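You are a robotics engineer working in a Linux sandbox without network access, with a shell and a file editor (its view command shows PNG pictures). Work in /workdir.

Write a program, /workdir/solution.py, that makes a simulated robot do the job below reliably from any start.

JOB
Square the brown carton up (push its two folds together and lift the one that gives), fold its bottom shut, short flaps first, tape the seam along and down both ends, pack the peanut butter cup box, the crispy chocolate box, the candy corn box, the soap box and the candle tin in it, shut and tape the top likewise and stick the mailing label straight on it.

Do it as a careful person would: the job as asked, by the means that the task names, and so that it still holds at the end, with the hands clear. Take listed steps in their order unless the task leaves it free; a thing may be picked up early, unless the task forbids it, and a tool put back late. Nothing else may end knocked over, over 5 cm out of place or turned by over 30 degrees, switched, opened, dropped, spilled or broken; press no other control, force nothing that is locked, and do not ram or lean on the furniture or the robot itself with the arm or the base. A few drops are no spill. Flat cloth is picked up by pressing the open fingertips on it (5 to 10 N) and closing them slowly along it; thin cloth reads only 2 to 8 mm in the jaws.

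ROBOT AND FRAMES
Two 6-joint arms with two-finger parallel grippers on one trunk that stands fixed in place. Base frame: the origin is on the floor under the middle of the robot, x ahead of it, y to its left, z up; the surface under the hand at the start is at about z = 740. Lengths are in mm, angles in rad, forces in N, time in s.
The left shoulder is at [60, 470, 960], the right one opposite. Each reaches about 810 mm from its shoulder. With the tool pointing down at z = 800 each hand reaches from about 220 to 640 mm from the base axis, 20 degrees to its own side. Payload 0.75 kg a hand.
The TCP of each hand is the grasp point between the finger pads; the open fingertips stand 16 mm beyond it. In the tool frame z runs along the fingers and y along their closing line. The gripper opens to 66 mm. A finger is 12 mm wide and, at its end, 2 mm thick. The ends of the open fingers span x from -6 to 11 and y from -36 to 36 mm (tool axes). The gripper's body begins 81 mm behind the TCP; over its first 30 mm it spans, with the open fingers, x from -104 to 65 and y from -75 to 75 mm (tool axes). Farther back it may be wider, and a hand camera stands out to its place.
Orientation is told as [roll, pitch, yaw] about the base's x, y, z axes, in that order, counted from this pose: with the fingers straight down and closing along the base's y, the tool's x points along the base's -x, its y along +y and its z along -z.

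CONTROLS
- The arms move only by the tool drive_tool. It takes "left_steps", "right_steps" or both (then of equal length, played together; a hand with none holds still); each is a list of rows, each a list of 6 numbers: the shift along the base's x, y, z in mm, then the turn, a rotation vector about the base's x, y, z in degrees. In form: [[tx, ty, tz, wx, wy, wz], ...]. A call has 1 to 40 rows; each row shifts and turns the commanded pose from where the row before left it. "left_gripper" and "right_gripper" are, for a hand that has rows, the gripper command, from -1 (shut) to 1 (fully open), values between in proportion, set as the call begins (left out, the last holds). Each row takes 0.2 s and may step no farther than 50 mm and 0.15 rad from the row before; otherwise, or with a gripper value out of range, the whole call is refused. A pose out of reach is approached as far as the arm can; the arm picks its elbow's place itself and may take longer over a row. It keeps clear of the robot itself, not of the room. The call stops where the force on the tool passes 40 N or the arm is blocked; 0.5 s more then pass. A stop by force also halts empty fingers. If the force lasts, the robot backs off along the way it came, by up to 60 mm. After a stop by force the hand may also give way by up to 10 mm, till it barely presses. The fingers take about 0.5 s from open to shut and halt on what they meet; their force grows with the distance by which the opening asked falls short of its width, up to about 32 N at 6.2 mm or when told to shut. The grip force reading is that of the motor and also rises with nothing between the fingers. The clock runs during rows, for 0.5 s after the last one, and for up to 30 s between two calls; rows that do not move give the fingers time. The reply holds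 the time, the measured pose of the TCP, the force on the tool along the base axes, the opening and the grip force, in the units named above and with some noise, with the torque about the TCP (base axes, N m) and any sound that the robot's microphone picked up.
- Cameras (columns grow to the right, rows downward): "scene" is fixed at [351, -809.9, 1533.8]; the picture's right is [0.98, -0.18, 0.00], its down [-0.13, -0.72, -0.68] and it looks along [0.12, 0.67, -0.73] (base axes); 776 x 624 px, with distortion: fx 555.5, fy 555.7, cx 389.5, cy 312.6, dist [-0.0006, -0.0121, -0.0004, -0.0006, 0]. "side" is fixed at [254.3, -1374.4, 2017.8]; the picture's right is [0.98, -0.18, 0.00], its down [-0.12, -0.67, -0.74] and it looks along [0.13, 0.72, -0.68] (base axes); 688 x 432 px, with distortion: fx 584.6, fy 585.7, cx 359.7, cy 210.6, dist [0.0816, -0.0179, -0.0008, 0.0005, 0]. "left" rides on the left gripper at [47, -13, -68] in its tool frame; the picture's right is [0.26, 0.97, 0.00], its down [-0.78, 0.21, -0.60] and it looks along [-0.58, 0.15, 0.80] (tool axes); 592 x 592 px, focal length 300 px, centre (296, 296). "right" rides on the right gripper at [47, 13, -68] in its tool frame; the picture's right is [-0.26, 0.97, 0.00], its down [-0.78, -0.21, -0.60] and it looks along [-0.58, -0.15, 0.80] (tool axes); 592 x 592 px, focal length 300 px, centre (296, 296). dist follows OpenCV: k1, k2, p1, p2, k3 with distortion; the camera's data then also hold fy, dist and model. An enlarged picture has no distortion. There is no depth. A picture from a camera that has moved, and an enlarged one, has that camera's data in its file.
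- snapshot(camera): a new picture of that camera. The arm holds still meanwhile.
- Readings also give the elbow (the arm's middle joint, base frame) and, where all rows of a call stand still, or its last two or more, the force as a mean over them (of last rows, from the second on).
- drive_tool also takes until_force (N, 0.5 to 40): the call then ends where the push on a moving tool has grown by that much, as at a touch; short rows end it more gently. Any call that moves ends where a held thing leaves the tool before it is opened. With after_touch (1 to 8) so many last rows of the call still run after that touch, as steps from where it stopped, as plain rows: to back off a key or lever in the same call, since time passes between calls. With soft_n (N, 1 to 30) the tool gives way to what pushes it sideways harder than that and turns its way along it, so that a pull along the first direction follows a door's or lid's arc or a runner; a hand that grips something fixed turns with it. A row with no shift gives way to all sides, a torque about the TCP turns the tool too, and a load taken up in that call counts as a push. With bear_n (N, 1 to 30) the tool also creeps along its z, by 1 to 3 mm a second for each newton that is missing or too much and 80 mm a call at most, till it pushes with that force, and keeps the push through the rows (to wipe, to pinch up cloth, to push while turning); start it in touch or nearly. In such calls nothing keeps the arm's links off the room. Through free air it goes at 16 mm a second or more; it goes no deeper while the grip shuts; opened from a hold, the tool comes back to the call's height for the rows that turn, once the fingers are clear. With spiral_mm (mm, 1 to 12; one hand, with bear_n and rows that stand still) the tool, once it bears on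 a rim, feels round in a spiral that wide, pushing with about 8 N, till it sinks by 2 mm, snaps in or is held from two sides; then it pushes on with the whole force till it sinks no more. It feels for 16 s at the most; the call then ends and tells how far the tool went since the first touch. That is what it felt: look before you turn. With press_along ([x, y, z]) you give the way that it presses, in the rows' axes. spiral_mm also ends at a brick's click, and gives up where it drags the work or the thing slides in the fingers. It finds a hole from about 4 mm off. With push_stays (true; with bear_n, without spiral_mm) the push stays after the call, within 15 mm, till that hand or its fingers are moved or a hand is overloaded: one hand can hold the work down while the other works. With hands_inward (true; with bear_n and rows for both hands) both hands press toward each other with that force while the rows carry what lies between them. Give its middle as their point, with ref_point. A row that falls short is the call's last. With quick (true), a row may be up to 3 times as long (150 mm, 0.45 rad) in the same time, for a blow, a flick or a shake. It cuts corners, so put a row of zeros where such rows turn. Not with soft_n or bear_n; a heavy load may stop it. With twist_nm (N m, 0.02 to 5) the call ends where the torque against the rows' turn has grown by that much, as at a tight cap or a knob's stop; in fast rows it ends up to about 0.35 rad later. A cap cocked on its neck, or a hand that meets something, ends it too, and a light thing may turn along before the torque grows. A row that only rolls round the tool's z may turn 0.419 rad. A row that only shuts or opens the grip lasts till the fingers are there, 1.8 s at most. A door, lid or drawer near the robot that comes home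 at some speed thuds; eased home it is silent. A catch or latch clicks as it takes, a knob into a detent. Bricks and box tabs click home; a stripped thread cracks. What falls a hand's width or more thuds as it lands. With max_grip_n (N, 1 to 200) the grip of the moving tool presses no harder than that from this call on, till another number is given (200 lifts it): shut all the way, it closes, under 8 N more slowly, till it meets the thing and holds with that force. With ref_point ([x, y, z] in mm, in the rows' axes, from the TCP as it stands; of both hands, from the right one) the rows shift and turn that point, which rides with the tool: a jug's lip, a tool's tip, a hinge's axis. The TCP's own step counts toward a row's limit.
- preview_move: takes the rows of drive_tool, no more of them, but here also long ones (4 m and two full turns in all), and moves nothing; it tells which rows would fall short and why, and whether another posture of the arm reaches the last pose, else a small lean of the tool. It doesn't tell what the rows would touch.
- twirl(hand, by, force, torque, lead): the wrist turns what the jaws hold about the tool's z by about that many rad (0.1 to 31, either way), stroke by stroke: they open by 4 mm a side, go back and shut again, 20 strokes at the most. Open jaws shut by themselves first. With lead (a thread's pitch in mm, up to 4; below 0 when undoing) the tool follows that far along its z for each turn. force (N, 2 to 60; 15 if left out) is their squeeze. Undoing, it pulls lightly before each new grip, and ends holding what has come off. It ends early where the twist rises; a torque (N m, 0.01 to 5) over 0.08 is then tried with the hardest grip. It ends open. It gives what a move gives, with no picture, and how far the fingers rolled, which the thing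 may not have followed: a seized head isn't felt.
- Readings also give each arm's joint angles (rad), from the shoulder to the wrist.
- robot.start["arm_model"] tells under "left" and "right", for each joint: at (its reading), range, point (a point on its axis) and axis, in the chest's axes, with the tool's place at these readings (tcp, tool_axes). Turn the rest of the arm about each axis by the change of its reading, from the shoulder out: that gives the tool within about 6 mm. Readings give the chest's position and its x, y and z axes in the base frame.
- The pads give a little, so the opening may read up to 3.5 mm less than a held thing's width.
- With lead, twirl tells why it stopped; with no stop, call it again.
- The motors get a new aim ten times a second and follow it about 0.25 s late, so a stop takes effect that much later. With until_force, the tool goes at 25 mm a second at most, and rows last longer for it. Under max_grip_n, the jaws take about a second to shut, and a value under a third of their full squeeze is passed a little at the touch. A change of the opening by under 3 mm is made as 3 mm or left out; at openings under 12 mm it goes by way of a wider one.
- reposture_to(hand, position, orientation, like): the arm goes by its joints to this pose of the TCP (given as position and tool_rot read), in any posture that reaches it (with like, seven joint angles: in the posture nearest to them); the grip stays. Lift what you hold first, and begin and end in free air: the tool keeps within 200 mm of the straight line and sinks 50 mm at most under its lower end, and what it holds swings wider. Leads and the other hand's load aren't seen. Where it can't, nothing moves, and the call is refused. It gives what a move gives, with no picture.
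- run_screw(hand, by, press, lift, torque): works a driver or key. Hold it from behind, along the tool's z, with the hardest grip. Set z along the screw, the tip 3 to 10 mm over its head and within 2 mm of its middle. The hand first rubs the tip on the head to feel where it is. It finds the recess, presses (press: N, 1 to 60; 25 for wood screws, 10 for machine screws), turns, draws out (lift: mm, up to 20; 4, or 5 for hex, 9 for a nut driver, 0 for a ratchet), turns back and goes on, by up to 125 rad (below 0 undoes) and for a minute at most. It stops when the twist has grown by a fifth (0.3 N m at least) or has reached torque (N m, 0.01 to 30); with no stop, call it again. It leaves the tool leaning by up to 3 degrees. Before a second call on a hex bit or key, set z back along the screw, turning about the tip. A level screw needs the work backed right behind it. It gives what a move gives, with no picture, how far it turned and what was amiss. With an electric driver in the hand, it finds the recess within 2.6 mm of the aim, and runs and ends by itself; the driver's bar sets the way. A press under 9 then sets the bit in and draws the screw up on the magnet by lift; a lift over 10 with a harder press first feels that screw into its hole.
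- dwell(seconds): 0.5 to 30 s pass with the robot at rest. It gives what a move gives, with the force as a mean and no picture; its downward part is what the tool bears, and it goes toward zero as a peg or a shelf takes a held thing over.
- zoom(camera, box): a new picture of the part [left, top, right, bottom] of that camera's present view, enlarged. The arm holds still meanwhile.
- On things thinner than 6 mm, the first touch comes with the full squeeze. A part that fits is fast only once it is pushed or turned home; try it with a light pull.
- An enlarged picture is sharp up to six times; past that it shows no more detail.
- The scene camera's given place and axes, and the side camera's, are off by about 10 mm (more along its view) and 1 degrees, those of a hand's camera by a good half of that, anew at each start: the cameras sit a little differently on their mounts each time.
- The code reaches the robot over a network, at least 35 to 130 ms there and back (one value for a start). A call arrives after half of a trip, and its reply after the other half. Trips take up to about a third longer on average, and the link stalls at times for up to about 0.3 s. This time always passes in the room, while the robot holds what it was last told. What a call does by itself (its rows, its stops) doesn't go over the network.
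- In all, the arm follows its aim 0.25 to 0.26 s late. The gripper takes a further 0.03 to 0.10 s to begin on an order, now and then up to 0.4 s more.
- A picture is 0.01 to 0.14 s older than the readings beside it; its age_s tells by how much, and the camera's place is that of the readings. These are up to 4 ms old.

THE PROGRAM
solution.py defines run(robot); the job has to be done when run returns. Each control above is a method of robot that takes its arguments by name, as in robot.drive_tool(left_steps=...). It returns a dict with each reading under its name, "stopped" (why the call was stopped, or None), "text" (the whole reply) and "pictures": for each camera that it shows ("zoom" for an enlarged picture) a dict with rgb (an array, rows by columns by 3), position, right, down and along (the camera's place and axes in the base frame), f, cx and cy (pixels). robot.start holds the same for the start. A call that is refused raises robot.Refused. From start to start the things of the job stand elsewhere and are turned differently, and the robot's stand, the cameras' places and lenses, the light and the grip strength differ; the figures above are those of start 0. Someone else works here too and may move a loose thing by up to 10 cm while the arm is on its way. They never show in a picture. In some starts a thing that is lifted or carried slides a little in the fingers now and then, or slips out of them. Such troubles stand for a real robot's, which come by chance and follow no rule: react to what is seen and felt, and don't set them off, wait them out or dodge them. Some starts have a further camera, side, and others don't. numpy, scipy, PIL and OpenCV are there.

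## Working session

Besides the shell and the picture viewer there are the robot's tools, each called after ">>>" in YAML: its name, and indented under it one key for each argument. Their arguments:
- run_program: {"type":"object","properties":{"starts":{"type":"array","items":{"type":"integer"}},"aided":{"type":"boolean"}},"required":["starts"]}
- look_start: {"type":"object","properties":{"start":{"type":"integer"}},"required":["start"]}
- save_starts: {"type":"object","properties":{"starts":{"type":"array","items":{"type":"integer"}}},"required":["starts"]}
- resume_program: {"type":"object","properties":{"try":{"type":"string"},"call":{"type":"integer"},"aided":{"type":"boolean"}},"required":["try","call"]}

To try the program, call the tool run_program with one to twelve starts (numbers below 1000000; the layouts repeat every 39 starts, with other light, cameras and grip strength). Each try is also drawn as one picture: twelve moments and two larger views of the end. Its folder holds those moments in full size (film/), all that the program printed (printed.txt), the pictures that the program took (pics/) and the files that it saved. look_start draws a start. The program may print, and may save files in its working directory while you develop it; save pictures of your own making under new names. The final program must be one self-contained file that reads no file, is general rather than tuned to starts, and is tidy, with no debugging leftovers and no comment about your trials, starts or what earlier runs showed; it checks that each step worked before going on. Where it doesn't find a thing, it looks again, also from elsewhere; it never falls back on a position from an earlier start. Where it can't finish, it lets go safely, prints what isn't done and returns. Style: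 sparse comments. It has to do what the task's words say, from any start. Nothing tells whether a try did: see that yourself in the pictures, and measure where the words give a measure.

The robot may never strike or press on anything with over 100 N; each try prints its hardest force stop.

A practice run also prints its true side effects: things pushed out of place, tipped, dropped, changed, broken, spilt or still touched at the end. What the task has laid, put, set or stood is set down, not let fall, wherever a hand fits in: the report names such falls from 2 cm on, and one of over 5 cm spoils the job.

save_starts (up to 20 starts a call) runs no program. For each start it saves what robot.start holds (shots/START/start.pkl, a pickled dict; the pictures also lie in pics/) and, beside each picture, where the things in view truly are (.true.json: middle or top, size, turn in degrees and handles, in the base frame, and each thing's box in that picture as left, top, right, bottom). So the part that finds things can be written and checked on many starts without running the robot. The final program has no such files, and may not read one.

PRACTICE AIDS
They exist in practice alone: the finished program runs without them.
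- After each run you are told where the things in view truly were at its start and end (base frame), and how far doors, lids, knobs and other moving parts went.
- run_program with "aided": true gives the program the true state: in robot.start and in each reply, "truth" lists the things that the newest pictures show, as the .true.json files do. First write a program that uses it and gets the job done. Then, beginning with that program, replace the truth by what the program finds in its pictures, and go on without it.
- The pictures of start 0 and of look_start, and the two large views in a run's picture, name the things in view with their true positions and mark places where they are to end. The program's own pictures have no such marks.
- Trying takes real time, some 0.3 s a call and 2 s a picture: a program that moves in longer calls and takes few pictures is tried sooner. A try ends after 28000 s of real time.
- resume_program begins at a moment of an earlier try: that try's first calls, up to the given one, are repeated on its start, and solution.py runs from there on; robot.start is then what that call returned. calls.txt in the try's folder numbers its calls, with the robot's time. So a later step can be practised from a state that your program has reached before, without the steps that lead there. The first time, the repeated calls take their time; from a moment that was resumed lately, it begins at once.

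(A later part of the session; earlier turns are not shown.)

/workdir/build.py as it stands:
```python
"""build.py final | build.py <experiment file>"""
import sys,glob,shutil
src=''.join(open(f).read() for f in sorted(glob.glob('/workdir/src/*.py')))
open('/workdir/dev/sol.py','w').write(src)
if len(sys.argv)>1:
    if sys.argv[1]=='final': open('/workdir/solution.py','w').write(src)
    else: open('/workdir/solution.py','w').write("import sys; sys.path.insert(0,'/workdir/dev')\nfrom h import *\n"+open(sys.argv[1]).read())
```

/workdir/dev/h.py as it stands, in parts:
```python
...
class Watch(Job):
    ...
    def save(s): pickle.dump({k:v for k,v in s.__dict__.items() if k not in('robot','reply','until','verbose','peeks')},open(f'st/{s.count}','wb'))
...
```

```bash
cd /workdir && cat src/d_paths.py src/e2_finding.py src/e_plan.py
```

```text
# ---------------------------------------------------------------- poses

GRIPPER_BODY = vec([65, 12, -96], [65, -12, -96], [25, 75, -100], [25, -75, -100], [-113, 0, -140], [35, 0, -200])


def leaning(heading, lean, roll=0):
    """Fingers down, the wrist leaning toward a heading; unrolled, the hand's camera is on the low side."""
    return rot(Z, heading) @ rot(Y, lean) @ FORWARD @ rot(Z, roll)


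def bearing(v):
    return np.degrees(np.arctan2(v[1], v[0]))


def strain(hand, pose, loads=()):
    """Above zero, the pose is near the end of what the arm can do; roughly in mm."""
    q, body = inverse(hand, pose), pose.p + GRIPPER_BODY @ pose.R.T
    return max(stretch(hand, pose) - 575, 200 * (0.15 - joint_room(q)), 100 * (0.3 - q[4]),
               400 * (shoulder_moment(hand, q, loads) - 1.47),
               PLATFORM_EDGE + 6 - body[body[:, 2] < PLATFORM_TOP + 6, 0].min(initial=1000))


def easiest(cost, choices):
    """The first choice that costs nothing, else the cheapest."""
    costs = []
    for choice in choices:
        costs.append(cost(choice))
        if costs[-1] <= 0:
            return choice
    return choices[int(np.argmin(costs))]


def reachable(hand, make, choices):
    return make(easiest(lambda choice: strain(hand, make(choice)), choices))


def both(make, values):
    return by_hand(lambda h: [make(h, value) for value in values])


def raised(hand, pose, z):
    """The pose lifted till the fingertips are at z, and drawn toward the shoulder where that is out of reach."""
    pose = Pose(pose.p + max(0, z - pose.at(TIP)[2]) * Z, pose.R)
    inward = (SHOULDER[hand] - pose.at(-WRIST * Z)) * (1, 1, 0)
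    return pose + 1.15 * max(0, stretch(hand, pose) - 580) * unit(inward)


def watching(hand, target, heading, distance, height):
    """The pose that shows a target in the part of the picture that the fingers leave free."""
    R = leaning(heading + 5 * SIDE[hand], np.degrees(np.arctan2(distance, height - target[2])) - 13)
    return placed(vec(*target[:2], height) + distance * rot(Z, heading) @ X, R, point=MOUNT_AT[hand])


def lookout(hand, place, top, turn=0):
    heading = bearing(SHOULDER[hand] - place.at()) + (turn - 12) * SIDE[hand]
    target, height = place.at(z=(TABLE + top) / 2), max(1060, top + 165)
    return reachable(hand, lambda distance: watching(hand, target, heading, distance, height), (250, 275, 300, 325))


def facing_end(hand, box, top):
    """The pose that shows the end wall on this hand's side."""
    target = box.at(0, HALF_T * SIDE[hand], top - 15)
    return watching(hand, target, box.yaw + (70 if hand == 'left' else -140), 190, top + 135)


STATIONS = [(400, 330, 1010, 0, 0, 0), (380, 510, 1020, 5, -5, 12), (420, 400, 960, -28, 12, -35),
            (430, 190, 970, -25, -18, -10), (350, 260, 1050, 18, -10, -55), (470, 250, 950, 10, 15, 25),
            (400, 150, 1030, -35, -5, -60)]


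def station(hand, index, round=0):
    """Poses that show the whole table from differing postures; they are others in each round."""
    x, y, z, about_x, about_y, about_z = STATIONS[index] + round * vec(0, 15, 12, 3, -4, 0) * (-1) ** (index + round)
    s = SIDE[hand]
    return Pose(vec(x, s * y, z), rot(Z, s * about_z) @ from_rotvec(np.radians([s * about_x, about_y, 0])) @ DOWN)


SQUEEZE = [10, 20, 40, 60, 90, 115], [16, 11, 8, 7, 4.5, 1]


def on_flat(hand, flat, above=0, force=0):
    return flat.tip((0, 110 * SIDE[hand], 752 + above), leaning(90 * SIDE[hand], 33), -force * Z)


def backing(flat, angle, gap=0, above=0, force=1):
    """The shut left fingers at the fold that stays on the table, while the walls stand at that angle."""
    push = -np.interp(angle, *SQUEEZE) * Y + np.interp(angle, [14, 28], [1, 0]) * vec(0, 2.5, -4)
    return flat.tip((0, HALF_FLAT + 3 * sin(angle) + gap, np.interp(angle, [20, 32, 90], [742, 744, 749]) + above),
                    rot(X, -np.interp(angle, [40, 85], [30, 46])) @ DOWN, force * push, vec(4, -2, 16))


def raising(flat, angle, gap=0, above=0, force=1):
    """One right fingertip in the hinge of the fold that gives, the other one over the upper wall."""
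    p = -4, -36 - 170 * cos(angle) - gap, 741.5 + 170 * sin(angle) + above
    down = np.interp(angle, [10, 26, 45, 80, 90, 135], [0, 1.5, 3.5, 5, 10, 9])
    R = rot(X, 9) @ rot(Y, -np.interp(angle, [25, 70], [0, 28])) @ DOWN
    return flat.tip(p, R, force * (np.interp(angle, *SQUEEZE) * Y - down * Z), vec(8, -33, 16))


PINCHES = [(26, 25, 0), (21, 25, 0), (16, 25, 0), (11, 25, 0), (7, 25, 0), (7, 12, 4), (7, 0, 8)]


def pinching(hand, box, depth, style, angle=0, lift=0, out=0):
    """On the near short flaps of the lying carton, tipped up by that angle; it reaches depth beyond its middle."""
    tilt, height, splay = style
    tilt = 25 if out and not angle else tilt
    R, bend = box.R @ rot(Y, angle), rot(Z, -splay * SIDE[hand] * angle / 90)
    centre = box.at(z=TABLE + depth * sin(angle) + (HALF_N + SKIN) * cos(angle) + lift)
    axes = R @ bend @ leaning(180, 90 - tilt)
    return placed(centre + R @ (vec(-47, HALF_T * SIDE[hand], height) - 36 * bend @ X) - out * axes[:, 2], axes)


def clamping(hand, box, angle=0, lift=0, out=0, force=0):
    """On the end walls of the carton that stands bottom up, tipped away from the robot by that angle."""
    s, R = SIDE[hand], box.R @ rot(Y, angle)
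    centre = box.at(z=TABLE + (HALF_DEPTH + FLAP) * cos(angle) + (HALF_N + SKIN) * sin(angle) + lift)
    return placed(centre + R @ vec(-55, s * (HALF_T + SKIN + out), 9), R @ leaning(90 * s, 90), R @ (-s * force * Y))


def on_short_flap(hand, box, rim, angle, out=0):
    s, radius = SIDE[hand], 52
    normal = vec(0, s * cos(angle), sin(angle))
    p = vec(0, s * (HALF_T - radius * sin(angle)), rim - 4 + radius * cos(angle)) + (4 + out) * normal
    force = 0 if out else np.interp(angle, [0, 15, 90, 150], [0, 1.5, 3, 3.5])
    return box.tip(p, leaning(90 * s, min(45, 154 - angle), 180), -force * normal)


def bracing(box, rim, angle, out=0, gap=8, side=0):
    """One left finger on the short flap, the other one outside the far long wall."""
    pose = on_short_flap('left', box, rim, angle, out)
    return placed(pose.at(TIP) + (HALF_N + SKIN - 33 + gap) * box.n, box.R @ leaning(90, 62), pose.F - side * box.n)


def flap_force(angle):
    return np.interp(angle, [0, 8, 90], [0, 3.5, 4])


def on_long_flap(hand, box, rim, angle, out=0, press=0, t=0, side=0):
    s = SIDE[hand]

    def make(heading, angle):
        normal, radius = vec(s * cos(angle), 0, sin(angle)), 68 - angle / 12
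        p = vec(s * (HALF_N - radius * sin(angle)), t, rim + radius * cos(angle)) + (3 + out) * normal
        force = 0 if out else press + flap_force(angle)
        return box.tip(p, leaning(heading, 47), -force * normal - s * side * X)
    headings = range(70, 125, 5) if hand == 'left' else range(-150, -180, -5)
    return make(easiest(lambda heading: max(strain(hand, make(heading, a)) for a in (0, 90)), headings), angle)


def caging(hand, box, rim, out=0, above=0):
    """The open fingers on either side of the corner that is nearest to the hand's shoulder."""
    s = SIDE[hand]

    def make(choice):
        angle, lean = choice
        middle = vec(HALF_N + SKIN - 33 * sin(angle), HALF_T + SKIN - 33 * cos(angle))
        p = s * (middle + (out + 6) * vec(cos(angle), sin(angle)))
        return box.tip((*p, rim - 20 + above), leaning(angle + 90 - 90 * s, lean))
    return reachable(hand, make, [(45, 15), (50, 22), (55, 29), (60, 36), (65, 43), (68, 50)])


def straddling(box, rim, above=0, force=0):
    return box.tip((0, 70, rim + SKIN + above), leaning(90, 30), -force * Z)


def steadying(box, rim, above=0, force=0):
    def make(choice):
        return box.tip((60, choice[0], rim + SKIN + above), leaning(choice[1], 40), -force * Z)
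    return reachable('left', make, [(0, 15), (0, 30), (10, 40), (20, 45)])


class Grasp:
    """Where the tape gun is in the right hand: its roller and its axes, in tool axes."""
    ON_HANDLE = Pose(vec(-184, 33, -9), rot(Y, -38) @ DOWN @ rot(Z, 180))

    def __init__(self, pivot=8, slide=ZERO):
        self.pivot, self.slide = pivot, slide
        self.R = rot(Y, -pivot) @ self.ON_HANDLE.R.T
        self.roller = slide - self.R @ self.ON_HANDLE.p
        self.loads = [(-4.5 * Z, self.roller + self.R @ vec(-112, 45, 0))]

    def gun(self, tool):
        return tool @ Pose(self.roller, self.R)

    def rolling(self, box, t, z, lean, force=ZERO):
        """The roller in the seam's plane, the handle leaning ahead."""
        gun = rot(X, -lean) @ np.column_stack([-Z, -Y, -X])
        return box.tip((0, t, z), gun @ self.R.T, force, self.roller)

    def lying(self, gun, above=0):
        """The gun on its side; the hand is canted round the handle, which keeps the wrist from straightening."""
        def make(cant):
            handle = self.ON_HANDLE.p
            return gun.tip(handle + (GUN_Z + above) * Z, rot(X, -cant) @ self.R.T, point=self.roller + self.R @ handle)

        def wrist_turn(cant):
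            return 3.65 - inverse('right', make(cant) + -above * Z)[3] % (2 * np.pi)
        return make(easiest(wrist_turn, range(0, 18, 2)) + 0.15 * above)


def grasp_heading(treat, place):
    """The direction along the treat that points to the left shoulder."""
    inward = bearing(SHOULDER['left'] - place.at())
    return inward + wrap(place.yaw - inward, 180) * (treat.length > treat.width)


def holding(treat, base, R, lean):
    """On a treat whose underside has its middle at base."""
    return placed(base + R @ vec(-treat.offset, 0, treat.height - 16), R @ leaning(0, lean))


def stowing(treat, box, t, z):
    """The treat is rolled, so that the gripper's body stays in the middle of the opening."""
    s, roll = np.sign(treat.n), 18
    base = box.at(treat.n + 2 * s, t, z + treat.width / 2 * sin(roll))
    return holding(treat, base, box.R @ rot(Y, -roll * s) @ rot(Z, 90), treat.lean)


ON_LABEL = placed(vec(-40, 0, 0), rot(Z, -40) @ aim(X, x=Y))


def holding_label(place, z, back=0, rise=0, hold=ON_LABEL):
    """The label's near third between the fingertips, bent up by 30 degrees; place and z are those of the flat label."""
    return place.tip((-40 - back, 0, z + 12 + rise), rot(Y, 30), point=-40 * X) @ hold


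def patting(place, z, along, above=0, force=0):
    def make(lean, above=20, force=0):
        return place.tip((along, 0, z + above), leaning(0, lean), -force * Z)
    return make(easiest(lambda lean: strain('left', make(lean)), range(30, 51, 4)), above, force)


# ---------------------------------------------------------------- finding things

Carton = collections.namedtuple('Carton', 'place shape slant angles')
SHAPES = ['flat', 'tube', 'bottom up', 'on its side', 'upright']


def flap_angles(short, long):
    return {flap: short if flap[0] == 'short' else long for flap in FLAPS}


def found(views, model, guess, reach, turn, name, least=0.36):
    place = search(views, model, guess, reach, turn)
    if support(views, model, place) < least:
        raise Trouble(f'the {name} is not to be seen')
    return place


def things_in(views):
    """The model and the place of each thing on the table."""
    things = {}

    def find(name, hands, model, guess, reach, turn, least=0.36):
        shown = [view for view in views if view.hand in hands]
        things[name] = model, found(shown, model, guess, reach, turn, name, least)
        return things[name][1]
    find('carton', HANDS, carton_model('flat', 2, flap_angles(0, 0)), Place(480, 0, 0), 220, 42, 0.26)
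    treats = [find(treat.name, ['left'], treat_model(treat, BOARD), Place(520, 400, 0), 330, treat_turn(treat))
              for treat in TREATS]
    find('treat board', ['left'], board_model(TREAT_BOARD), Place(*np.mean([p.c[:2] for p in treats], 0), 0), 100, 90, 0.3)
    gun = find('tape gun', ['right'], gun_model(), Place(620, -380, 0), 260, 50)
    find('label', ['right'], label_model(), Place(500, -450, 0), 260, 50)
    find('tool board', ['right'], board_model(TOOL_BOARD), gun.moved(-140), 100, 20, 0.3)
    return things


def fitted_carton(views, guess, reach, turn, kinds):
    """The carton near the guess that fits best, and the share of it that the pictures bear out."""
    place, shape, slant, angles = guess.place, guess.shape, guess.slant, dict(guess.angles)
    place = search(views, carton_model(shape, slant, angles), place, reach, turn)
    slants = {'flat': [2, 4, 6], 'tube': slant + np.arange(-10, 11, 2.5)}.get(shape, [88, 90, 92])
    for blur, step in ((2.5, 3), (1, 1.5)):
        for flap in [flap for flap in FLAPS if flap[0] in kinds]:
            angles[flap] = best_value(views, lambda angle: carton_model(shape, slant, {**angles, flap: angle}), place,
                                      steps(-3, 102, step), blur)
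        models = {s: carton_model(shape, s, angles) for s in slants}
        fits = {s: search(views, model, place, 12, 3) for s, model in models.items()}
        slant = max(fits, key=lambda s: merit(views, models[s], fits[s].values, 1)[0])
        place = fits[slant]
    return Carton(place, shape, slant, angles), support(views, models[slant], place)


def carton_in(views, expected, before, kinds):
    """The carton as expected or, failing that, in another shape that it can have come to; kinds are the flaps to measure."""
    carton, share = fitted_carton(views, expected, 50, 16, kinds)
    if share < 0.3:
        others = [expected, before]
        if before.shape in ('flat', 'tube'):
            others += [Carton(expected.place, 'tube' if slant > 8 else 'flat', slant, flap_angles(0, 0))
                       for slant in (4, 18, 36, 54, 72)]
        carton, share = max((fitted_carton(views, other, 150, 45, kinds * (other.shape in RIM)) for other in others),
                            key=lambda fit: fit[1])
    return carton if share > 0.25 else None


def grasp_in(views, tool):
    def grasp(turn, x, z):
        return Grasp(0.6 * turn, vec(x, 0, z))
    values, share = best_pose(views, held_gun_model(), lambda *values: grasp(*values).gun(tool), vec(14, 5, 4))
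    if share < 0.3:
        raise Trouble('the tape gun does not sit in the hand as it should')
    return grasp(*values)


def hold_in(views, tool):
    """The tool's pose in the axes of the label that it holds."""
    def label(x, y, turn, droop=0):
        bent = placed(vec(-30, 0, 0), rot(Y, 0.8 * droop), point=-30 * X)
        return tool @ ON_LABEL.reverse @ Pose(vec(x, y, 0), rot(Z, turn)) @ bent
    values, share = best_pose(views, stuck_label_model(0), label, vec(6, 5, 0, 14))
    if share < 0.35:
        raise Trouble('the label is not in the hand')
    return label(*values[:3]).reverse @ tool


def bare_spots(views, box, top):
    """How many spots along the seam and down its two ends show no tape."""
    spots = [(Z, t, top) for t in range(-110, 111, 20)]
    spots += [(s * Y, s * (HALF_T + SKIN), top - drop) for s in (1, -1) for drop in (12, 30, 48)]

    def redness(view, outward, t, z):
        points = box.world(vec([[-10, t, z], [0, t, z], [10, t, z]]))
        facing = unit(view.eye.p - points[0, 1]) @ box.R @ outward > 0.25
        return facing * np.median(sample(view.tints, view.project(points) / 2)[..., 0])
    return sum(max(redness(view, *spot) for view in views) < 0.24 for spot in spots)


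# ---------------------------------------------------------------- where to work

def best_place(wishes, start):
    """The place near the given one at which the wishes, each above zero where unmet, are met best."""
    def misfit(x):
        return norm(np.r_[np.maximum(wishes(Place(*x)), 0), 0.04 * (x - start.values) * (1, 1, 3)])
    x = start.values
    for size in (30, 12):
        simplex = x + size * vec([0, 0, 0], [1, 0, 0], [0, 1, 0], [0, 0, 0.25])
        x = minimize(misfit, x, method='Nelder-Mead', options=dict(initial_simplex=simplex, xatol=1, fatol=0.2)).x
    return Place(*x)


def strains(poses):
    return [strain(h, pose) for h in HANDS for pose in poses[h]]


def pinch_style(spot, depth):
    return easiest(lambda style: max(strain(h, pinching(h, spot, depth, style, 90, 12)) for h in HANDS), PINCHES)


def tape_track(top):
    """Up the first end, along the seam and down the other end: the roller's t and z, the handle's lean, the rips heard."""
    wall, z = HALF_T + SKIN + ROLLER, top + ROLLER
    return ([(-wall, top - 70 + 20 * rips, -18, rips) for rips in (1, 2, 3)],
            [(t, z, np.interp(t, [-112, -55, 116], [-4, 15, 42]), (t + 132) // 20)
             for t in (-112, -85, -55, -20, 15, 50, 80, 116)],
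            [(wall, top + 8 - 20 * rips, 51, rips) for rips in (1, 2, 3)])


class Bench:
    """What is known of the table and of the things on it."""

    def __init__(self, edge, boards, gun, label, treats):
        self.edge, self.boards, self.gun, self.label, self.treats = edge, boards, gun, label, treats

    def treat_outlines(self, but=None):
        return [(place, (t.length / 2, t.width / 2)) for t, place in self.treats.items() if t is not but]

    def crowding(self, place, half, overhang, margin=12):
        corners = place.corners(half)
        others = self.boards + self.treat_outlines() + [(self.gun.moved(-141, 50), (153, 62))]
        return [2 * excess for excess in [-overhang - self.edge.local(corners)[:, 0].min(),
                                          max(margin - apart(place, half, *other) for other in others)]]

    def room_to_stand(self, box, overhang):
        corners = box.corners(FOOTPRINT)
        return self.crowding(box, FOOTPRINT, overhang) + [2 * (PLATFORM_EDGE + 8 - corners[:, 0].min()),
                                                          (-8 - self.edge.local(corners)[:, 0].min()) / 10]

    def room_to_pinch(self, box, depth, spot):
        style = pinch_style(spot, depth)
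        corners = box.corners((HALF_DEPTH + FLAP, HALF_T))
        return [PLATFORM_EDGE + 8 - corners[:, 0].min()] + strains(
            both(lambda h, out: pinching(h, box, depth, style, out=out), (0, 62)))

    def room_to_fold(self, box, rim):
        return (strains(both(lambda h, angle: on_short_flap(h, box, rim, angle), (0, 150)))
                + strains(both(lambda h, angle: on_long_flap(h, box, rim, angle), (0,)))
                + strains(both(lambda h, out: caging(h, box, rim, out), (0,))))

    def room_to_set_down(self, box, depth):
        style = pinch_style(box, depth)
        return strains(both(lambda h, out: pinching(h, box, depth, style, 90, 12, out), (0,)))

    def middle(self, yaw=0):
        return Place(385, 0, yaw)

    def shift_for_tube(self, flat, spot):
        return np.clip(flat.at(0, 85)[1] - spot.c[1], 80, 170)

    def spot_for_flat(self, flat, spot):
        def wishes(flat):
            shift, fingers = self.shift_for_tube(flat, spot), (50, HALF_FLAT + 24)
            return (self.crowding(flat, (HALF_OPEN, HALF_FLAT), 70, 3) + self.crowding(flat, fingers, 70, 0)
                    + [2 * (ROLL - flat.moved(0, -HALF_FLAT - 30).gap((52, 30), self.gun.at(*ROLL_AT)))]
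                    + [max(-apart(flat, (42, HALF_FLAT + 85), *other) for other in self.treat_outlines())]
                    + [strain('left', backing(flat, 2)), strain('left', backing(flat.moved(0, -shift), 90))]
                    + [strain('right', raising(flat, 2)), strain('right', raising(flat.moved(0, -shift), 137))]
                    + self.room_to_pinch(flat.moved(0, 85 - shift), HALF_DEPTH + FLAP, spot))
        if max(wishes(flat)) <= 4:
            return flat
        return best_place(wishes, Place(425, flat.c[1], 0))

    def spot_for_bottom(self):
        return best_place(lambda box: self.room_to_stand(box, 30) + self.room_to_fold(box, RIM['bottom up'])
                          + self.room_to_set_down(box, HALF_DEPTH + FLAP), self.middle())

    def spot_for_taping(self, now, rim):
        grasp, (first_end, seam, second_end) = Grasp(10), tape_track(rim + SKIN)
        track = [(-148, *first_end[0][1:]), seam[0], seam[2], (144, *second_end[0][1:]), second_end[-1]]

        def wishes(box):
            return (self.room_to_stand(box, 65) + self.room_to_stand(now.toward(box, 0.6), 80)
                    + [1.5 * strain('right', grasp.rolling(box, *point[:3]), grasp.loads) for point in track]
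                    + [strain('left', straddling(box, rim)), strain('left', steadying(box, rim))]
                    + strains(both(lambda h, out: caging(h, box, rim, out), (0,))))
        return best_place(wishes, self.middle(54))

    def spot_for_lying(self, spot):
        def wishes(box):
            return (self.crowding(box, (HALF_DEPTH + SKIN, HALF_T), 10) + self.crowding(box.moved(-43), (94, 124), 110)
                    + self.room_to_pinch(box, HALF_DEPTH + SKIN, spot)
                    + strains(both(lambda h, out: clamping(h, box, 90, out=out), (0,))))
        return best_place(wishes, Place(max(425, spot.c[0]), spot.c[1], 0))

    def spot_for_packing(self):
        def wishes(box):
            return (self.room_to_stand(box, 45) + self.room_to_fold(box, RIM['upright'])
                    + self.room_to_set_down(box, HALF_DEPTH + SKIN)
                    + [strain('left', stowing(treat, box, 42, 940)) for treat in TREATS[:2]]
                    + [122 - min(box.gap(FOOTPRINT, place.at()) for place in self.treats.values())])
        return best_place(wishes, self.middle())

    def spot_for_treat(self, treat, box):
        """A free and level place within easy reach of the left hand."""
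        def cost(place):
            half = (treat.length / 2 + 5, 62)
            own = (treat.length / 2, treat.width / 2)
            return max([5 - self.edge.local(place.corners(own))[:, 0].min(), 40 - apart(place, half, box, FOOTPRINT)]
                       + [-apart(place, half, *other) for other in self.treat_outlines(but=treat)]
                       + [min(4 - apart(place, own, *board), 4 + board[0].gap(board[1], place.corners(own)).max())
                          for board in self.boards])
        start = self.treats[treat]
        places = [Place(x, y, bearing(SHOULDER['left'] - vec(x, y, 0)))
                  for x in range(300, 600, 15) for y in range(200, 620, 15)
                  if norm(SHOULDER['left'][:2] - (x, y)) < 540]
        return easiest(cost, sorted(places, key=lambda place: norm(place.c - start.c)))

    def level(self, place):
        return BOARD if any(board.gap(half, place.at()) < 0 for board, half in self.boards) else TABLE
```

```bash
cd /workdir && cat dev/h.py; ls runs/101_start22; wc runs/101_start*/log.txt; python3 build.py final && wc solution.py && cp solution.py v/final_v1.py
```

```text
"""harness: the real Job with logs; with aided runs also errors against the truth"""
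import sys,os,pickle,time,traceback
from sol import *
import sol
from truth import *
np.set_printoptions(precision=1, suppress=True, linewidth=220)
LOG=open('log.txt','a')
def log(*a): print(*a,file=LOG,flush=True)
sol.print=lambda *a: (log('  PRINT',*a),print(*a))
NOW=[None]
def rigid(A,B):
    a,b=A@(1,1j),B@(1,1j); r=((b-b.mean())*(a-a.mean()).conj()).sum(); r/=abs(r); t=b.mean()-r*a.mean()
    return Place(t.real,t.imag,np.degrees(np.angle(r)))
def carry(F,p): return Place(*F.world(p.c)[:2],p.yaw+F.yaw)
def wrapped(name,after):
    f=getattr(sol,name)
    def g(*a,**k):
        r=f(*a,**k); after(r,*a); return r
    setattr(sol,name,g)
def _found(p,views,model,guess,reach,turn,name,*a):
    s=NOW[0]
    if not s.bench: return
    T=s.seen; t=next((t for t in TREATS if t.name==name),None)
    q=true_treat(T,t) if t else true_gun(T) if name=='tape gun' else true_label(T)
    e=''
    if q and s.F: q=carry(s.F,q); d=q.local(p.c)[:2]; y=wrap(p.yaw-q.yaw,180)*(name!='candle tin'); e=f'err{d} {y:.1f}' if norm(d)>3.5 or abs(y)>2 or 'label' in name else ''
    sup=support(views,model,p); mv=norm(p.c-guess.c)
    if e or mv>6 or sup<0.55 or s.verbose: log(f'  [{s.count}] {name[:9]} moved{guess.local(p.c)[:2]} {wrap(p.yaw-guess.yaw,180):.0f} s{sup:.2f}',e)
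wrapped('found',_found)
wrapped('grasp_in',lambda g,*a: log(f'  grasp {g.pivot:.1f} {g.slide}'))
wrapped('hold_in',lambda h,*a: log('  hold',h.p-ON_LABEL.p,f'{np.degrees(to_rotvec(h.R@ON_LABEL.R.T))}'))
wrapped('bare_spots',lambda n,*a: log('  bare',n))
wrapped('fitted_carton',lambda r,*a: setattr(NOW[0],'share',max(r[1],NOW[0].share)))
class Stop(Exception): pass
class Watch(Job):
    verbose=False; until=None; F=None; share=0; peeks=False
    def __init__(s,robot,run=None,call=0):
        os.makedirs('st',exist_ok=True); os.makedirs('vw',exist_ok=True); s.count=call; s.seen={}; s.all={}; s.time=0; s.sounds=[]; NOW[0]=s
        if run: s.__dict__.update(pickle.load(open(f'/workdir/runs/{run}/st/{call}','rb'))); s.robot=robot
        else:
            Job.__init__(s,robot); s.cams={c:{**{k:v for k,v in p.items() if k!='rgb'},'shape':p['rgb'].shape} for c,p in robot.start['pictures'].items()}
        s.reply=robot.start
    def save(s): pickle.dump({k:v for k,v in s.__dict__.items() if k not in('robot','reply','until','verbose','peeks')},open(f'st/{s.count}','wb'))
    def drive(s,paths,**k):
        try: Job.drive(s,paths,**k)
        finally:
            with open('rec.pkl','ab') as f:
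                fr=[x for x in traceback.extract_stack() if x.filename.endswith('sol.py') and x.name in vars(Job)]
                for h in paths:
                    a=s.arms[h]; g=paths[h][-1]
                    pickle.dump(dict(n=s.count,h=h,q=a.angles,tip=a.tip,goal=g.at(a.point),F=g.F,R=a.pose.R,GR=g.R,force=s.reply.get(h+'_force'),opening=a.opening,trim=a.trim,heard=s.reply.get('heard'),
                        box=s.box and s.box.values,where='/'.join(x.name for x in fr[-2:]),line=fr[-1].lineno if fr else 0,t=s.time),f)
    def call(s,control,**k):
        r=Job.call(s,control,**k); s.count+=1
        if control!='snapshot': s.reply=r; s.time=r['time']; s.seen={}
        s.seen.update(names(r.get('truth'))); s.all.update(s.seen); s.truth=r.get('truth')
        if r.get('stopped'): log('  STOP',s.count,'/'.join(x.name for x in traceback.extract_stack() if x.name in vars(Job) and x.name[:4]!='work'),r['stopped'][:110])
        if r.get('heard'): s.sounds.append(f"{s.count}:{r['heard'].replace('rip','r').replace(', ','').replace('snap','S')}")
        return r
    def snapshot(s,h):
        v=Job.snapshot(s,h); v.n=s.count
        pickle.dump(({k:x for k,x in v.__dict__.items() if k!='rgb'},s.truth,s.carton,s.expected,s.kinds),open(f'vw/{s.count:03d}','wb')); return v
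    def inspect(s):
        s.share=0; e=s.expected; kinds=s.kinds
        try: V=Job.inspect(s)
        except Trouble: log('  unseen',f's{s.share:.2f}'); raise
        c=s.carton; T=s.seen
        if s.F is None and s.all:
            A=s.all; Q=[(true_treat(A,t),p) for t,p in s.bench.treats.items()]+[(true_label(A),s.bench.label),(true_box(A,'flat',None)[0],e.place)]
            Q=[(a.c[:2],b.c[:2]) for a,b in Q if a]; s.F=rigid(*map(np.array,zip(*Q))); log('  frame',s.F,'edge',s.bench.edge)
        o=f'  [{s.count}] {c.shape[:4]} {c.place.values} d{e.place.local(c.place.c)[:2]} {c.place.yaw-e.place.yaw:.0f} sl{c.slant:.0f} '+' '.join(f'{k[0][0]}{k[1][0].upper()}{c.angles[k]:.0f}' for k in FLAPS if k[0] in kinds)+f' s{s.share:.2f}'+'*'*(len(V)//2-1)
        try: r=s.F and true_box(T,c.shape,c.place)
        except Exception: r=None
        if r:
            q=carry(s.F,r[0]); d=q.local(c.place.c)[:2]; y=wrap(c.place.yaw-q.yaw,180); w=T.get(C+' left wall',{}).get('now',c.slant)
            if norm(d)>3 or abs(y)>1.5 or min(abs(w-c.slant),abs(180-w-c.slant))>4: o+=f' ERR{d} {y:.1f} wall{w:.0f}'
            o+=''.join(f' TRUE {k[0][0]}{k[1][0].upper()}{v:.0f}' for k,v in r[1].items() if k[0] in kinds and abs(v-c.angles[k])>5 and not(k[0]=='long' and v>85))
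        if norm(e.place.c-c.place.c)>2 or kinds or 'ERR' in o or s.share<.3 or s.verbose: log(o)
        return V
    def work_on(s,name,action):
        if s.until and s.until in name and not s.attempt: raise Stop
        s.save(); log(f'-- {name}{" #%d"%s.attempt*bool(s.attempt)} @{s.count} t={s.time:.0f}'); s.sounds=[]
        Job.work_on(s,name,action)
        if s.sounds: log('  heard',' '.join(s.sounds)[:500])
        if s.peeks: s.peek(name.replace(' ','_').replace("'",''))
    def let_go(s):
        s.status('let_go'); Job.let_go(s)
    def go(s,until=None):
        s.until=until
        try: r=s.work(); log('END',r or 'DONE',f'@{s.count} t={s.time:.0f}')
        except Stop: s.save(); log('END until',s.count)
        except Exception: log('END crash',traceback.format_exc()[-900:])
    def status(s,tag='',hands=HANDS):
        t=f'  [{s.count}] {tag}'
        for h in hands:
            a=s.arms[h]; t+=f' | {h[0]} {a.tip} e{-a.error} F{np.array(s.reply.get(h+"_force",0))} o{a.opening}'
        log(t)
    def peek(s,tag='',cam='scene',at=(430,0,830),r=330):
        c=s.cams[cam]; P=(vec(*at)-c['position'])@np.column_stack([c['right'],c['down'],c['along']]); u=P[:2]/P[2]*c['f']+(c['cx'],c['cy']); k=r*c['f']/norm(P); H,W=c['shape'][:2]
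        box=[int(max(0,u[0]-k)),int(max(0,u[1]-k*.8)),int(min(W,u[0]+k)),int(min(H,u[1]+k*.8))]
        r=s.robot.zoom(camera=cam,box=box); s.count+=1
        cv2.imwrite(f'p{s.count:03d}_{tag}.png',r['pictures']['zoom']['rgb'][:,:,::-1]); s.seen.update(names(r.get('truth')))
calls.txt
film
film.png
log.txt
pics
printed.txt
rec.pkl
solution.py
st
vw
  43  380 2069 runs/101_start10/log.txt
  40  356 1884 runs/101_start16/log.txt
  52  533 2868 runs/101_start22/log.txt
  47  440 2364 runs/101_start35/log.txt
 182 1709 9185 total
 1817 10352 86873 solution.py
```

```bash
cd /workdir && cat runs/101_start22/log.txt; cat runs/101_start35/log.txt; grep -h heard runs/101_start1[06]/log.txt
```

```text
-- find the things @0 t=0
  frame (4.7, 2.4) turned 0.6 edge (203.4, 100.6) turned 0.6
-- square the carton up @27 t=58
  [38] flat [418.3  46.9   0. ] d[-6.6 -2.1] -1 sl2  s0.38
  [66] tube [421.1 -19.4   1.2] d[-2.5 -4.4] 1 sl92  s0.59
-- stand it bottom up @66 t=141
  [80] bott [380.9   0.2   0.1] d[-4.1  0.2] 0 sl90  s0.41
-- fold the bottom's short flaps @80 t=176
  [89] bott [380.2   0.2  -0.1] d[-0.7  0. ] -0 sl90 sL93 sR94 s0.41
-- fold the bottom's long flaps @89 t=213
  [102] bott [384.2   2.4   3.3] d[4.  2.3] 3 sl88 lL54 lR52 s0.44
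-- tape the bottom @102 t=248
  grasp 0.0 [2.  0.  0.5]
  [181] bott [377.2 -24.3  60.5] d[ 0. -3.] 1 sl88 lL78 lR72 s0.43
  bare 1
  PRINT Trying to tape the bottom: the tape does not cover the seam and both ends, or is not cut
  [184] let_go | l [ 218.   128.9 1024.3] e[-0.4  0.6 -1.6] F[ 1.3 -3.8  1.1] o66.0 | r [ 522.2 -184.6 1024.9] e[ 0.3 -0.9 -1. ] F[-5.  -0.6 -2.3] o65.8
  heard 133:r 134:r 135:r 137:r 138:r 139:r 142:rr 143:rr 144:rr 145:r 146:rr 157:r 160:r 164:S
-- tape the bottom #1 @192 t=438
  STOP 201 tape/take_gun stopped in row 7 (right hand): the held thing left the tool; the commanded pose is now the measured one
  PRINT Trying to tape the bottom: stopped in row 7 (right hand): the held thing left the tool; the commanded pose is now the measured one
  [201] let_go | l [ 333.1  145.9 1123.1] e[-0.3 -0.2  0.4] F[-0.5  0.   0. ] o66.0 | r [ 412.9 -295.1  816.6] e[-0. -0. -0.] F[ 0.7  0.3 -2.4] o0.0
-- tape the bottom #2 @209 t=469
  grasp 3.6 [1. 0. 1.]
  [280] bott [379.6 -26.2  61.2] d[-1.3 -2.9] 1 sl88 lL78 lR72 s0.42
  bare 0
  heard 231:r 232:r 233:r 235:r 236:r 237:rr 240:r 241:rr 242:rr 243:r 244:rr 256:r 259:r 263:S
-- lay the carton on its side @283 t=627
-- stand it upright @304 t=680
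  [317] upri [368.1  18.3   0.7] d[-2.2  0.1] -1 sl92  s0.38
-- pack the peanut butter cup box @317 t=712
-- pack the crispy chocolate box @346 t=755
  [373] upri [362.8  19.5   2.3] d[-5.4  0.9] 1 sl92  s0.32
-- pack the candy corn box @373 t=795
-- pack the soap box @401 t=834
-- pack the candle tin @427 t=875
-- fold the top's short flaps @454 t=912
  [464] upri [364.3  17.7   1.6] d[-0.  -1.6] 0 sl92 sL60 sR92 s0.35
-- fold the top's long flaps @464 t=950
  [486] upri [362.3  19.2   2.2] d[-2.   1.6] 1 sl92 lL54 lR52 s0.55
-- tape the top @486 t=1004
  [497] upri [377.1 -18.6  56.3] d[ 2.7 -0.2] -2 sl92  s0.49
  grasp 0.3 [1. 0. 1.]
  [574] upri [377.1 -18.3  55.9] d[0.3 0.2] -0 sl92 lL78 lR72 s0.37
  bare 0
  heard 523:r 525:r 527:r 529:r 530:r 531:r 534:rr 535:rr 536:rr 537:r 538:rr 551:r 553:r 554:rSr 557:rS
-- stick the label on @577 t=1194
  [579] label moved[-0.6  0.3] 1 s0.74 err[-0.7 -0.3] -0.0
  hold [-3.9 -1.9  0. ] [-0. -0. -2.]
  [608] label on  moved[-5.7  0.7] 1 s0.79 err[-0.7 -0.4] 0.0
  PRINT The label is 0.0 degrees off straight.
END DONE @608 t=1256
-- find the things @0 t=0
  frame (7.9, 2.6) turned -0.0 edge (306.9, 60.0) turned -0.1
-- square the carton up @27 t=56
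  [36] flat [427.2  91.3  -0.4] d[ 2.2 -0.2] -0 sl2  s0.36
  [56] tube [422.3 -14.    0.4] d[-4.3 -5.3] 1 sl92  s0.58
-- stand it bottom up @56 t=118
  [68] bott [384.8   0.6  -0.3] d[-2.4  0.4] -0 sl90  s0.40
-- fold the bottom's short flaps @68 t=150
  [77] bott [387.9  -0.9  -1.2] d[ 3.1 -1.5] -1 sl92 sL94 sR94 s0.40
-- fold the bottom's long flaps @77 t=187
  [88] bott [384.4   2.2   1.5] d[-3.6  3.1] 3 sl92 lL54 lR50 s0.45
-- tape the bottom @88 t=219
  grasp -0.3 [3.5 0.  2. ]
  [166] bott [386.4  -9.7  59. ] d[ 0.9 -2.8] 1 sl88 lL78 lR72 s0.43
  bare 1
  PRINT Trying to tape the bottom: the tape does not cover the seam and both ends, or is not cut
  [169] let_go | l [ 232.1  148.2 1024.8] e[ 0.2  0.9 -1. ] F[ 2.  -3.9  0.9] o66.0 | r [ 525.9 -175.  1023.8] e[-0.8 -2.  -2.1] F[-4.4 -1.4 -0.8] o66.0
  heard 117:r 118:r 119:r 121:r 122:r 123:r 126:rr 127:rr 128:rr 129:r 130:r 141:r 144:r 148:S
-- tape the bottom #1 @177 t=396
  grasp -0.3 [3.  0.  1.5]
  [240] bott [389.2 -11.8  59.6] d[-0.4 -3.5] 1 sl88 lL78 lR72 s0.44
  bare 0
  heard 196:r 197:r 198:r 200:r 201:r 202:r 205:rr 206:rr 207:rr 208:r 209:r 212:r 219:r 221:r 222:r 223:S
-- lay the carton on its side @243 t=540
-- stand it upright @263 t=589
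-- pack the peanut butter cup box @275 t=619
-- pack the crispy chocolate box @300 t=658
-- pack the candy corn box @329 t=699
-- pack the soap box @355 t=735
-- pack the candle tin @381 t=773
-- fold the top's short flaps @405 t=808
  [414] upri [382.   34.2  -1.7] d[-1.3  0.3] -1 sl92 sL62 sR96 s0.41
-- fold the top's long flaps @414 t=844
  [433] upri [381.3  35.1  -1.5] d[-0.7  0.9] 0 sl92 lL54 lR52 s0.57
-- tape the top @433 t=894
  [442] upri [386.3 -11.2  56.3] d[ 2.9 -1.2] -3 sl92  s0.51
  [444] tape gun moved[-4.7 -6.2] -3 s0.84 
  grasp 0.0 [3.5 0.  1.5]
  [507] upri [386.  -11.2  56.6] d[-0.1  0.3] 0 sl92 lL93 lR72 s0.39
  bare 0
  heard 461:r 462:r 463:r 465:r 466:r 467:r 470:rr 471:rr 472:rr 473:r 474:rr 484:r 487:r 489:rSr 491:S
-- stick the label on @510 t=1061
  [512] label moved[10.6  0. ] 0 s0.70 err[10.6 -2.1] -0.0
  hold [-1.8 -2.   0. ] [ 0. -0. -3.]
  [540] label on  moved[-4.   1.5] 0 s0.84 err[-0.5  1.5] -0.0
  PRINT The label is 1.0 degrees off straight.
END DONE @540 t=1119
  heard 123:r 124:r 125:r 127:r 128:r 129:r 132:rr 133:rr 134:r 135:r 136:r 137:rr 148:r 150:r 151:r 152:S
  heard 394:r 396:r 397:r 399:r 400:r 401:r 404:rr 405:rr 406:r 409:rr 410:rr 421:r 423:r 424:r 425:SrS
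  heard 117:r 118:r 119:r 121:r 122:r 123:r 126:rr 127:rr 128:r 130:r 131:r 132:rr 141:r 143:r 144:r 145:S
  heard 390:r 391:r 392:r 394:r 395:r 396:r 399:rr 400:rr 401:r 402:r 403:r 404:rr 414:r 416:r 417:r 418:SrS
```

View /workdir/runs/101_start22/film.png

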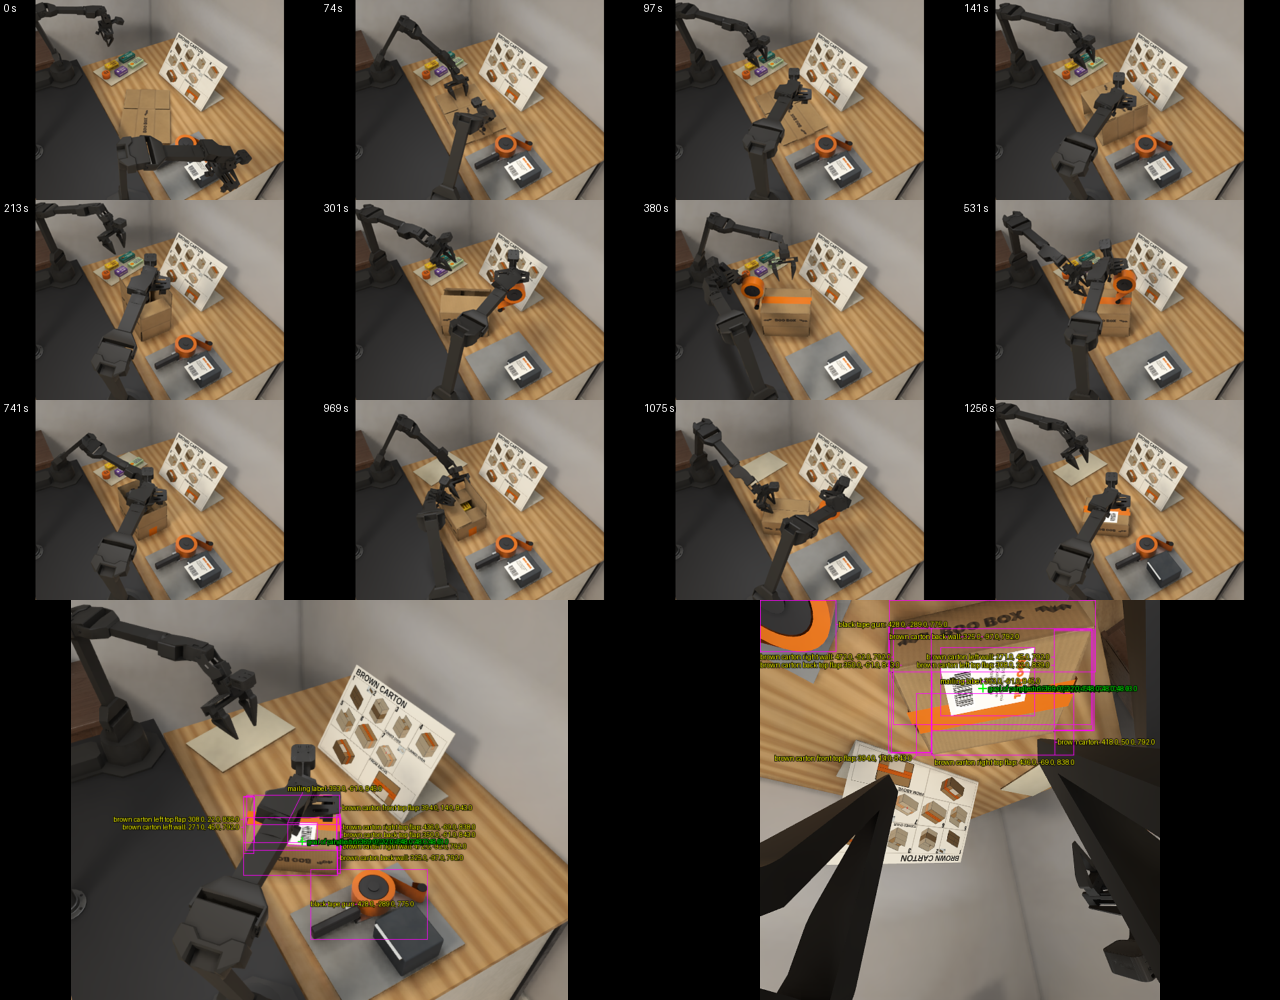

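```bash
cd /workdir && ls runs/101_start22/film; cat runs/101_start22/printed.txt | tail -30; python3 - <<'E'
from PIL import Image
im=Image.open('runs/101_start22/film.png'); print(im.size)
im.crop((760,600,1160,800)).resize((1600,800),Image.LANCZOS).save('v/a.png')
E
```

```text
00_0s.png
01_74s.png
02_97s.png
03_141s.png
04_213s.png
05_301s.png
06_380s.png
07_531s.png
08_741s.png
09_969s.png
10_1075s.png
11_1256s.png
Trying to tape the bottom: the tape does not cover the seam and both ends, or is not cut
Trying to tape the bottom: stopped in row 7 (right hand): the held thing left the tool; the commanded pose is now the measured one
The label is 0.0 degrees off straight.
(1280, 1000)
```

View /workdir/v/a.png

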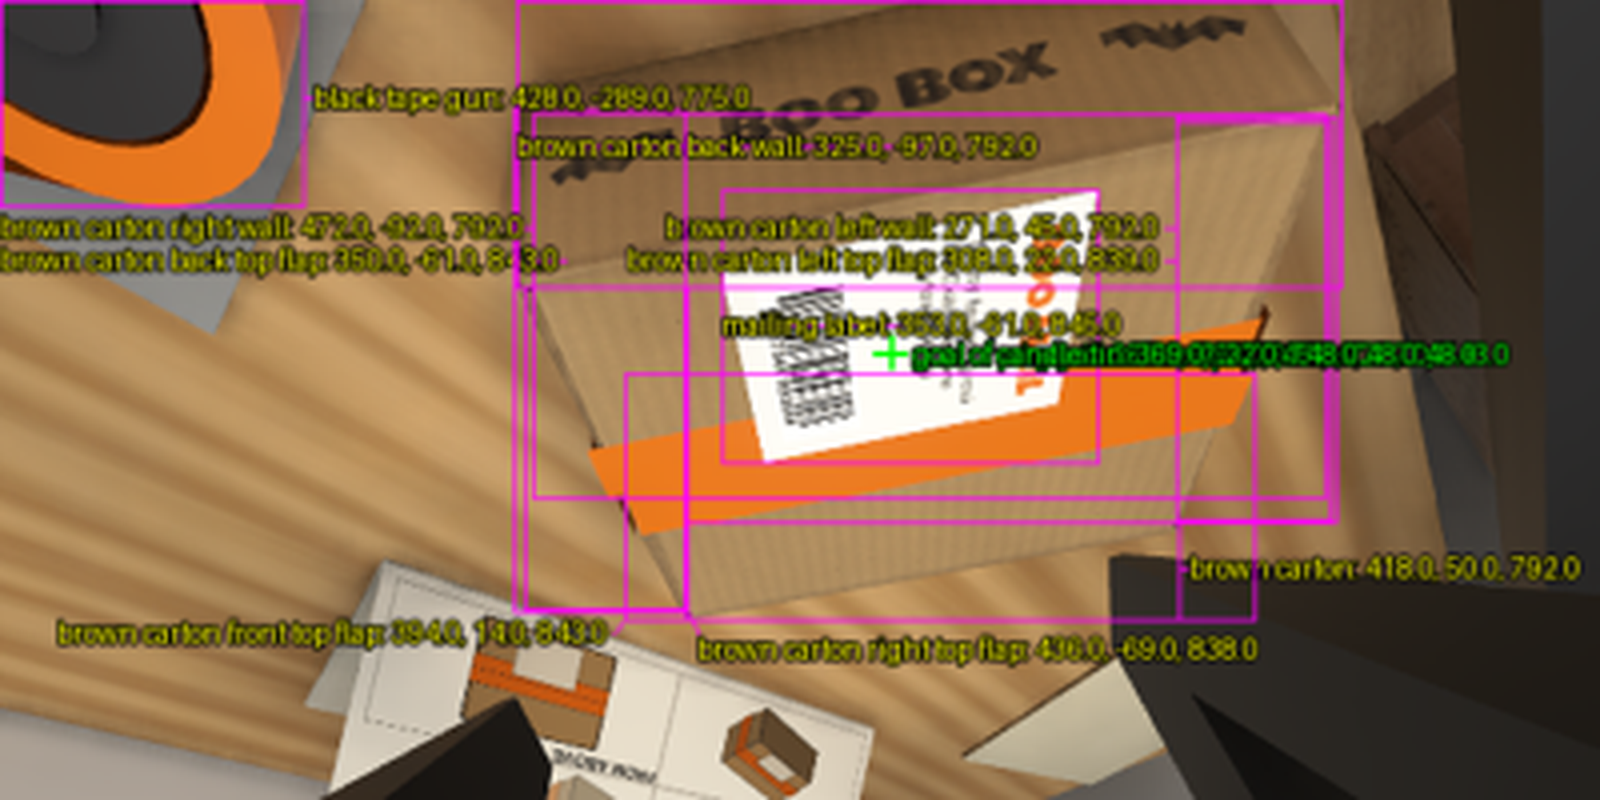

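>>> run_program:
  starts: [94]

```text
start 94: the program ran to its end; ended at 993 s after 474 calls; force stops 0; side effects: none; picture: runs/102_start94/film.png
truly, at the start (base frame, mm): brown carton middle [439.0, 75.0, 742.0], turned -90.0 degrees; peanut butter cup box middle [611.0, 437.0, 760.0], turned -7.0 degrees; brown carton inside top [394.0, 75.0, 828.0], turned -90.0 degrees; crispy chocolate box middle [601.0, 345.0, 759.0], turned -5.0 degrees; candy corn box middle [477.0, 452.0, 761.0], turned -10.0 degrees; soap box middle [472.0, 359.0, 761.0], turned -7.0 degrees; candle tin middle [384.0, 408.0, 764.0], turned -97.0 degrees; mailing label middle [464.0, -469.0, 821.0], turned -90.0 degrees; brown carton front bottom flap middle [345.0, 75.0, 742.0], turned to 0.0 degrees (shut 90.0, open 0.0); brown carton left bottom flap middle [349.0, 110.0, 749.0], turned to 0.0 degrees (shut 90.0, open 0.0); brown carton back bottom flap middle [345.0, -95.0, 752.0], turned to 0.0 degrees (shut 90.0, open 0.0); brown carton left wall middle [439.0, 110.0, 749.0], turned to 2.0 degrees (shut 90.0, open 0.0); brown carton back wall middle [439.0, -95.0, 752.0], turned to 178.0 degrees (shut 90.0, open 0.0); brown carton front top flap middle [533.0, 75.0, 742.0], turned to 0.0 degrees (shut 90.0, open 0.0); brown carton left top flap middle [529.0, 110.0, 749.0], turned to 0.0 degrees (shut 90.0, open 0.0); brown carton back top flap middle [533.0, -95.0, 752.0], turned to 0.0 degrees (shut 90.0, open 0.0)
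truly, at the end (base frame, mm): brown carton middle [444.0, 37.0, 792.0], turned -37.0 degrees; peanut butter cup box middle [340.0, -51.0, 761.0], turned -35.0 degrees; brown carton inside top [391.0, -32.0, 748.0], turned -37.0 degrees; crispy chocolate box middle [379.0, 19.0, 760.0], turned -38.0 degrees; candy corn box middle [385.0, 23.0, 788.0], turned -39.0 degrees; soap box middle [313.0, -17.0, 790.0], turned -37.0 degrees; candle tin middle [371.0, -59.0, 793.0], turned -122.0 degrees; mailing label middle [371.0, -68.0, 845.0], turned 52.0 degrees; brown carton left top flap middle [332.0, 15.0, 839.0], turned to 89.9 degrees (shut 90.0, open 0.0); brown carton back top flap middle [370.0, -71.0, 843.0], turned to 90.1 degrees (shut 90.0, open 0.0); brown carton front top flap middle [418.0, 3.0, 843.0], turned to 90.1 degrees (shut 90.0, open 0.0); brown carton right top flap middle [456.0, -83.0, 837.0], turned to 93.0 degrees (shut 90.0, open 0.0); brown carton back wall middle [344.0, -105.0, 792.0], turned to 92.2 degrees (shut 90.0, open 0.0); brown carton left wall middle [297.0, 40.0, 792.0], turned to 87.8 degrees (shut 90.0, open 0.0); brown carton right wall middle [491.0, -108.0, 792.0], turned to 87.8 degrees (shut 90.0, open 0.0); brown carton left bottom flap middle [332.0, 15.0, 745.0], turned to 89.7 degrees (shut 90.0, open 0.0)
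truly, parts that move: brown carton front bottom flap turns from 90 (shut) to 0 (open) degrees: 0 at the start, 0 to 90.6 on the way, 90 at the end; brown carton left bottom flap turns from 90 (shut) to 0 (open) degrees: 0 at the start, -0.9 to 156.3 on the way, 89.7 at the end; brown carton back bottom flap turns from 90 (shut) to 0 (open) degrees: 0 at the start, 0 to 90.5 on the way, 90 at the end; brown carton left wall turns from 90 (shut) to 0 (open) degrees: 2 at the start, 2 to 135 on the way, 87.8 at the end; brown carton back wall turns from 90 (shut) to 0 (open) degrees: 178 at the start, 45 to 178 on the way, 92.2 at the end; brown carton front top flap turns from 90 (shut) to 0 (open) degrees: 0 at the start, 0 to 90.3 on the way, 90.1 at the end; brown carton left top flap turns from 90 (shut) to 0 (open) degrees: 0 at the start, -1.1 to 102.3 on the way, 89.9 at the end; brown carton back top flap turns from 90 (shut) to 0 (open) degrees: 0 at the start, -0.9 to 90.3 on the way, 90.1 at the end
The label is 0.2 degrees off straight.
The job is done.
```

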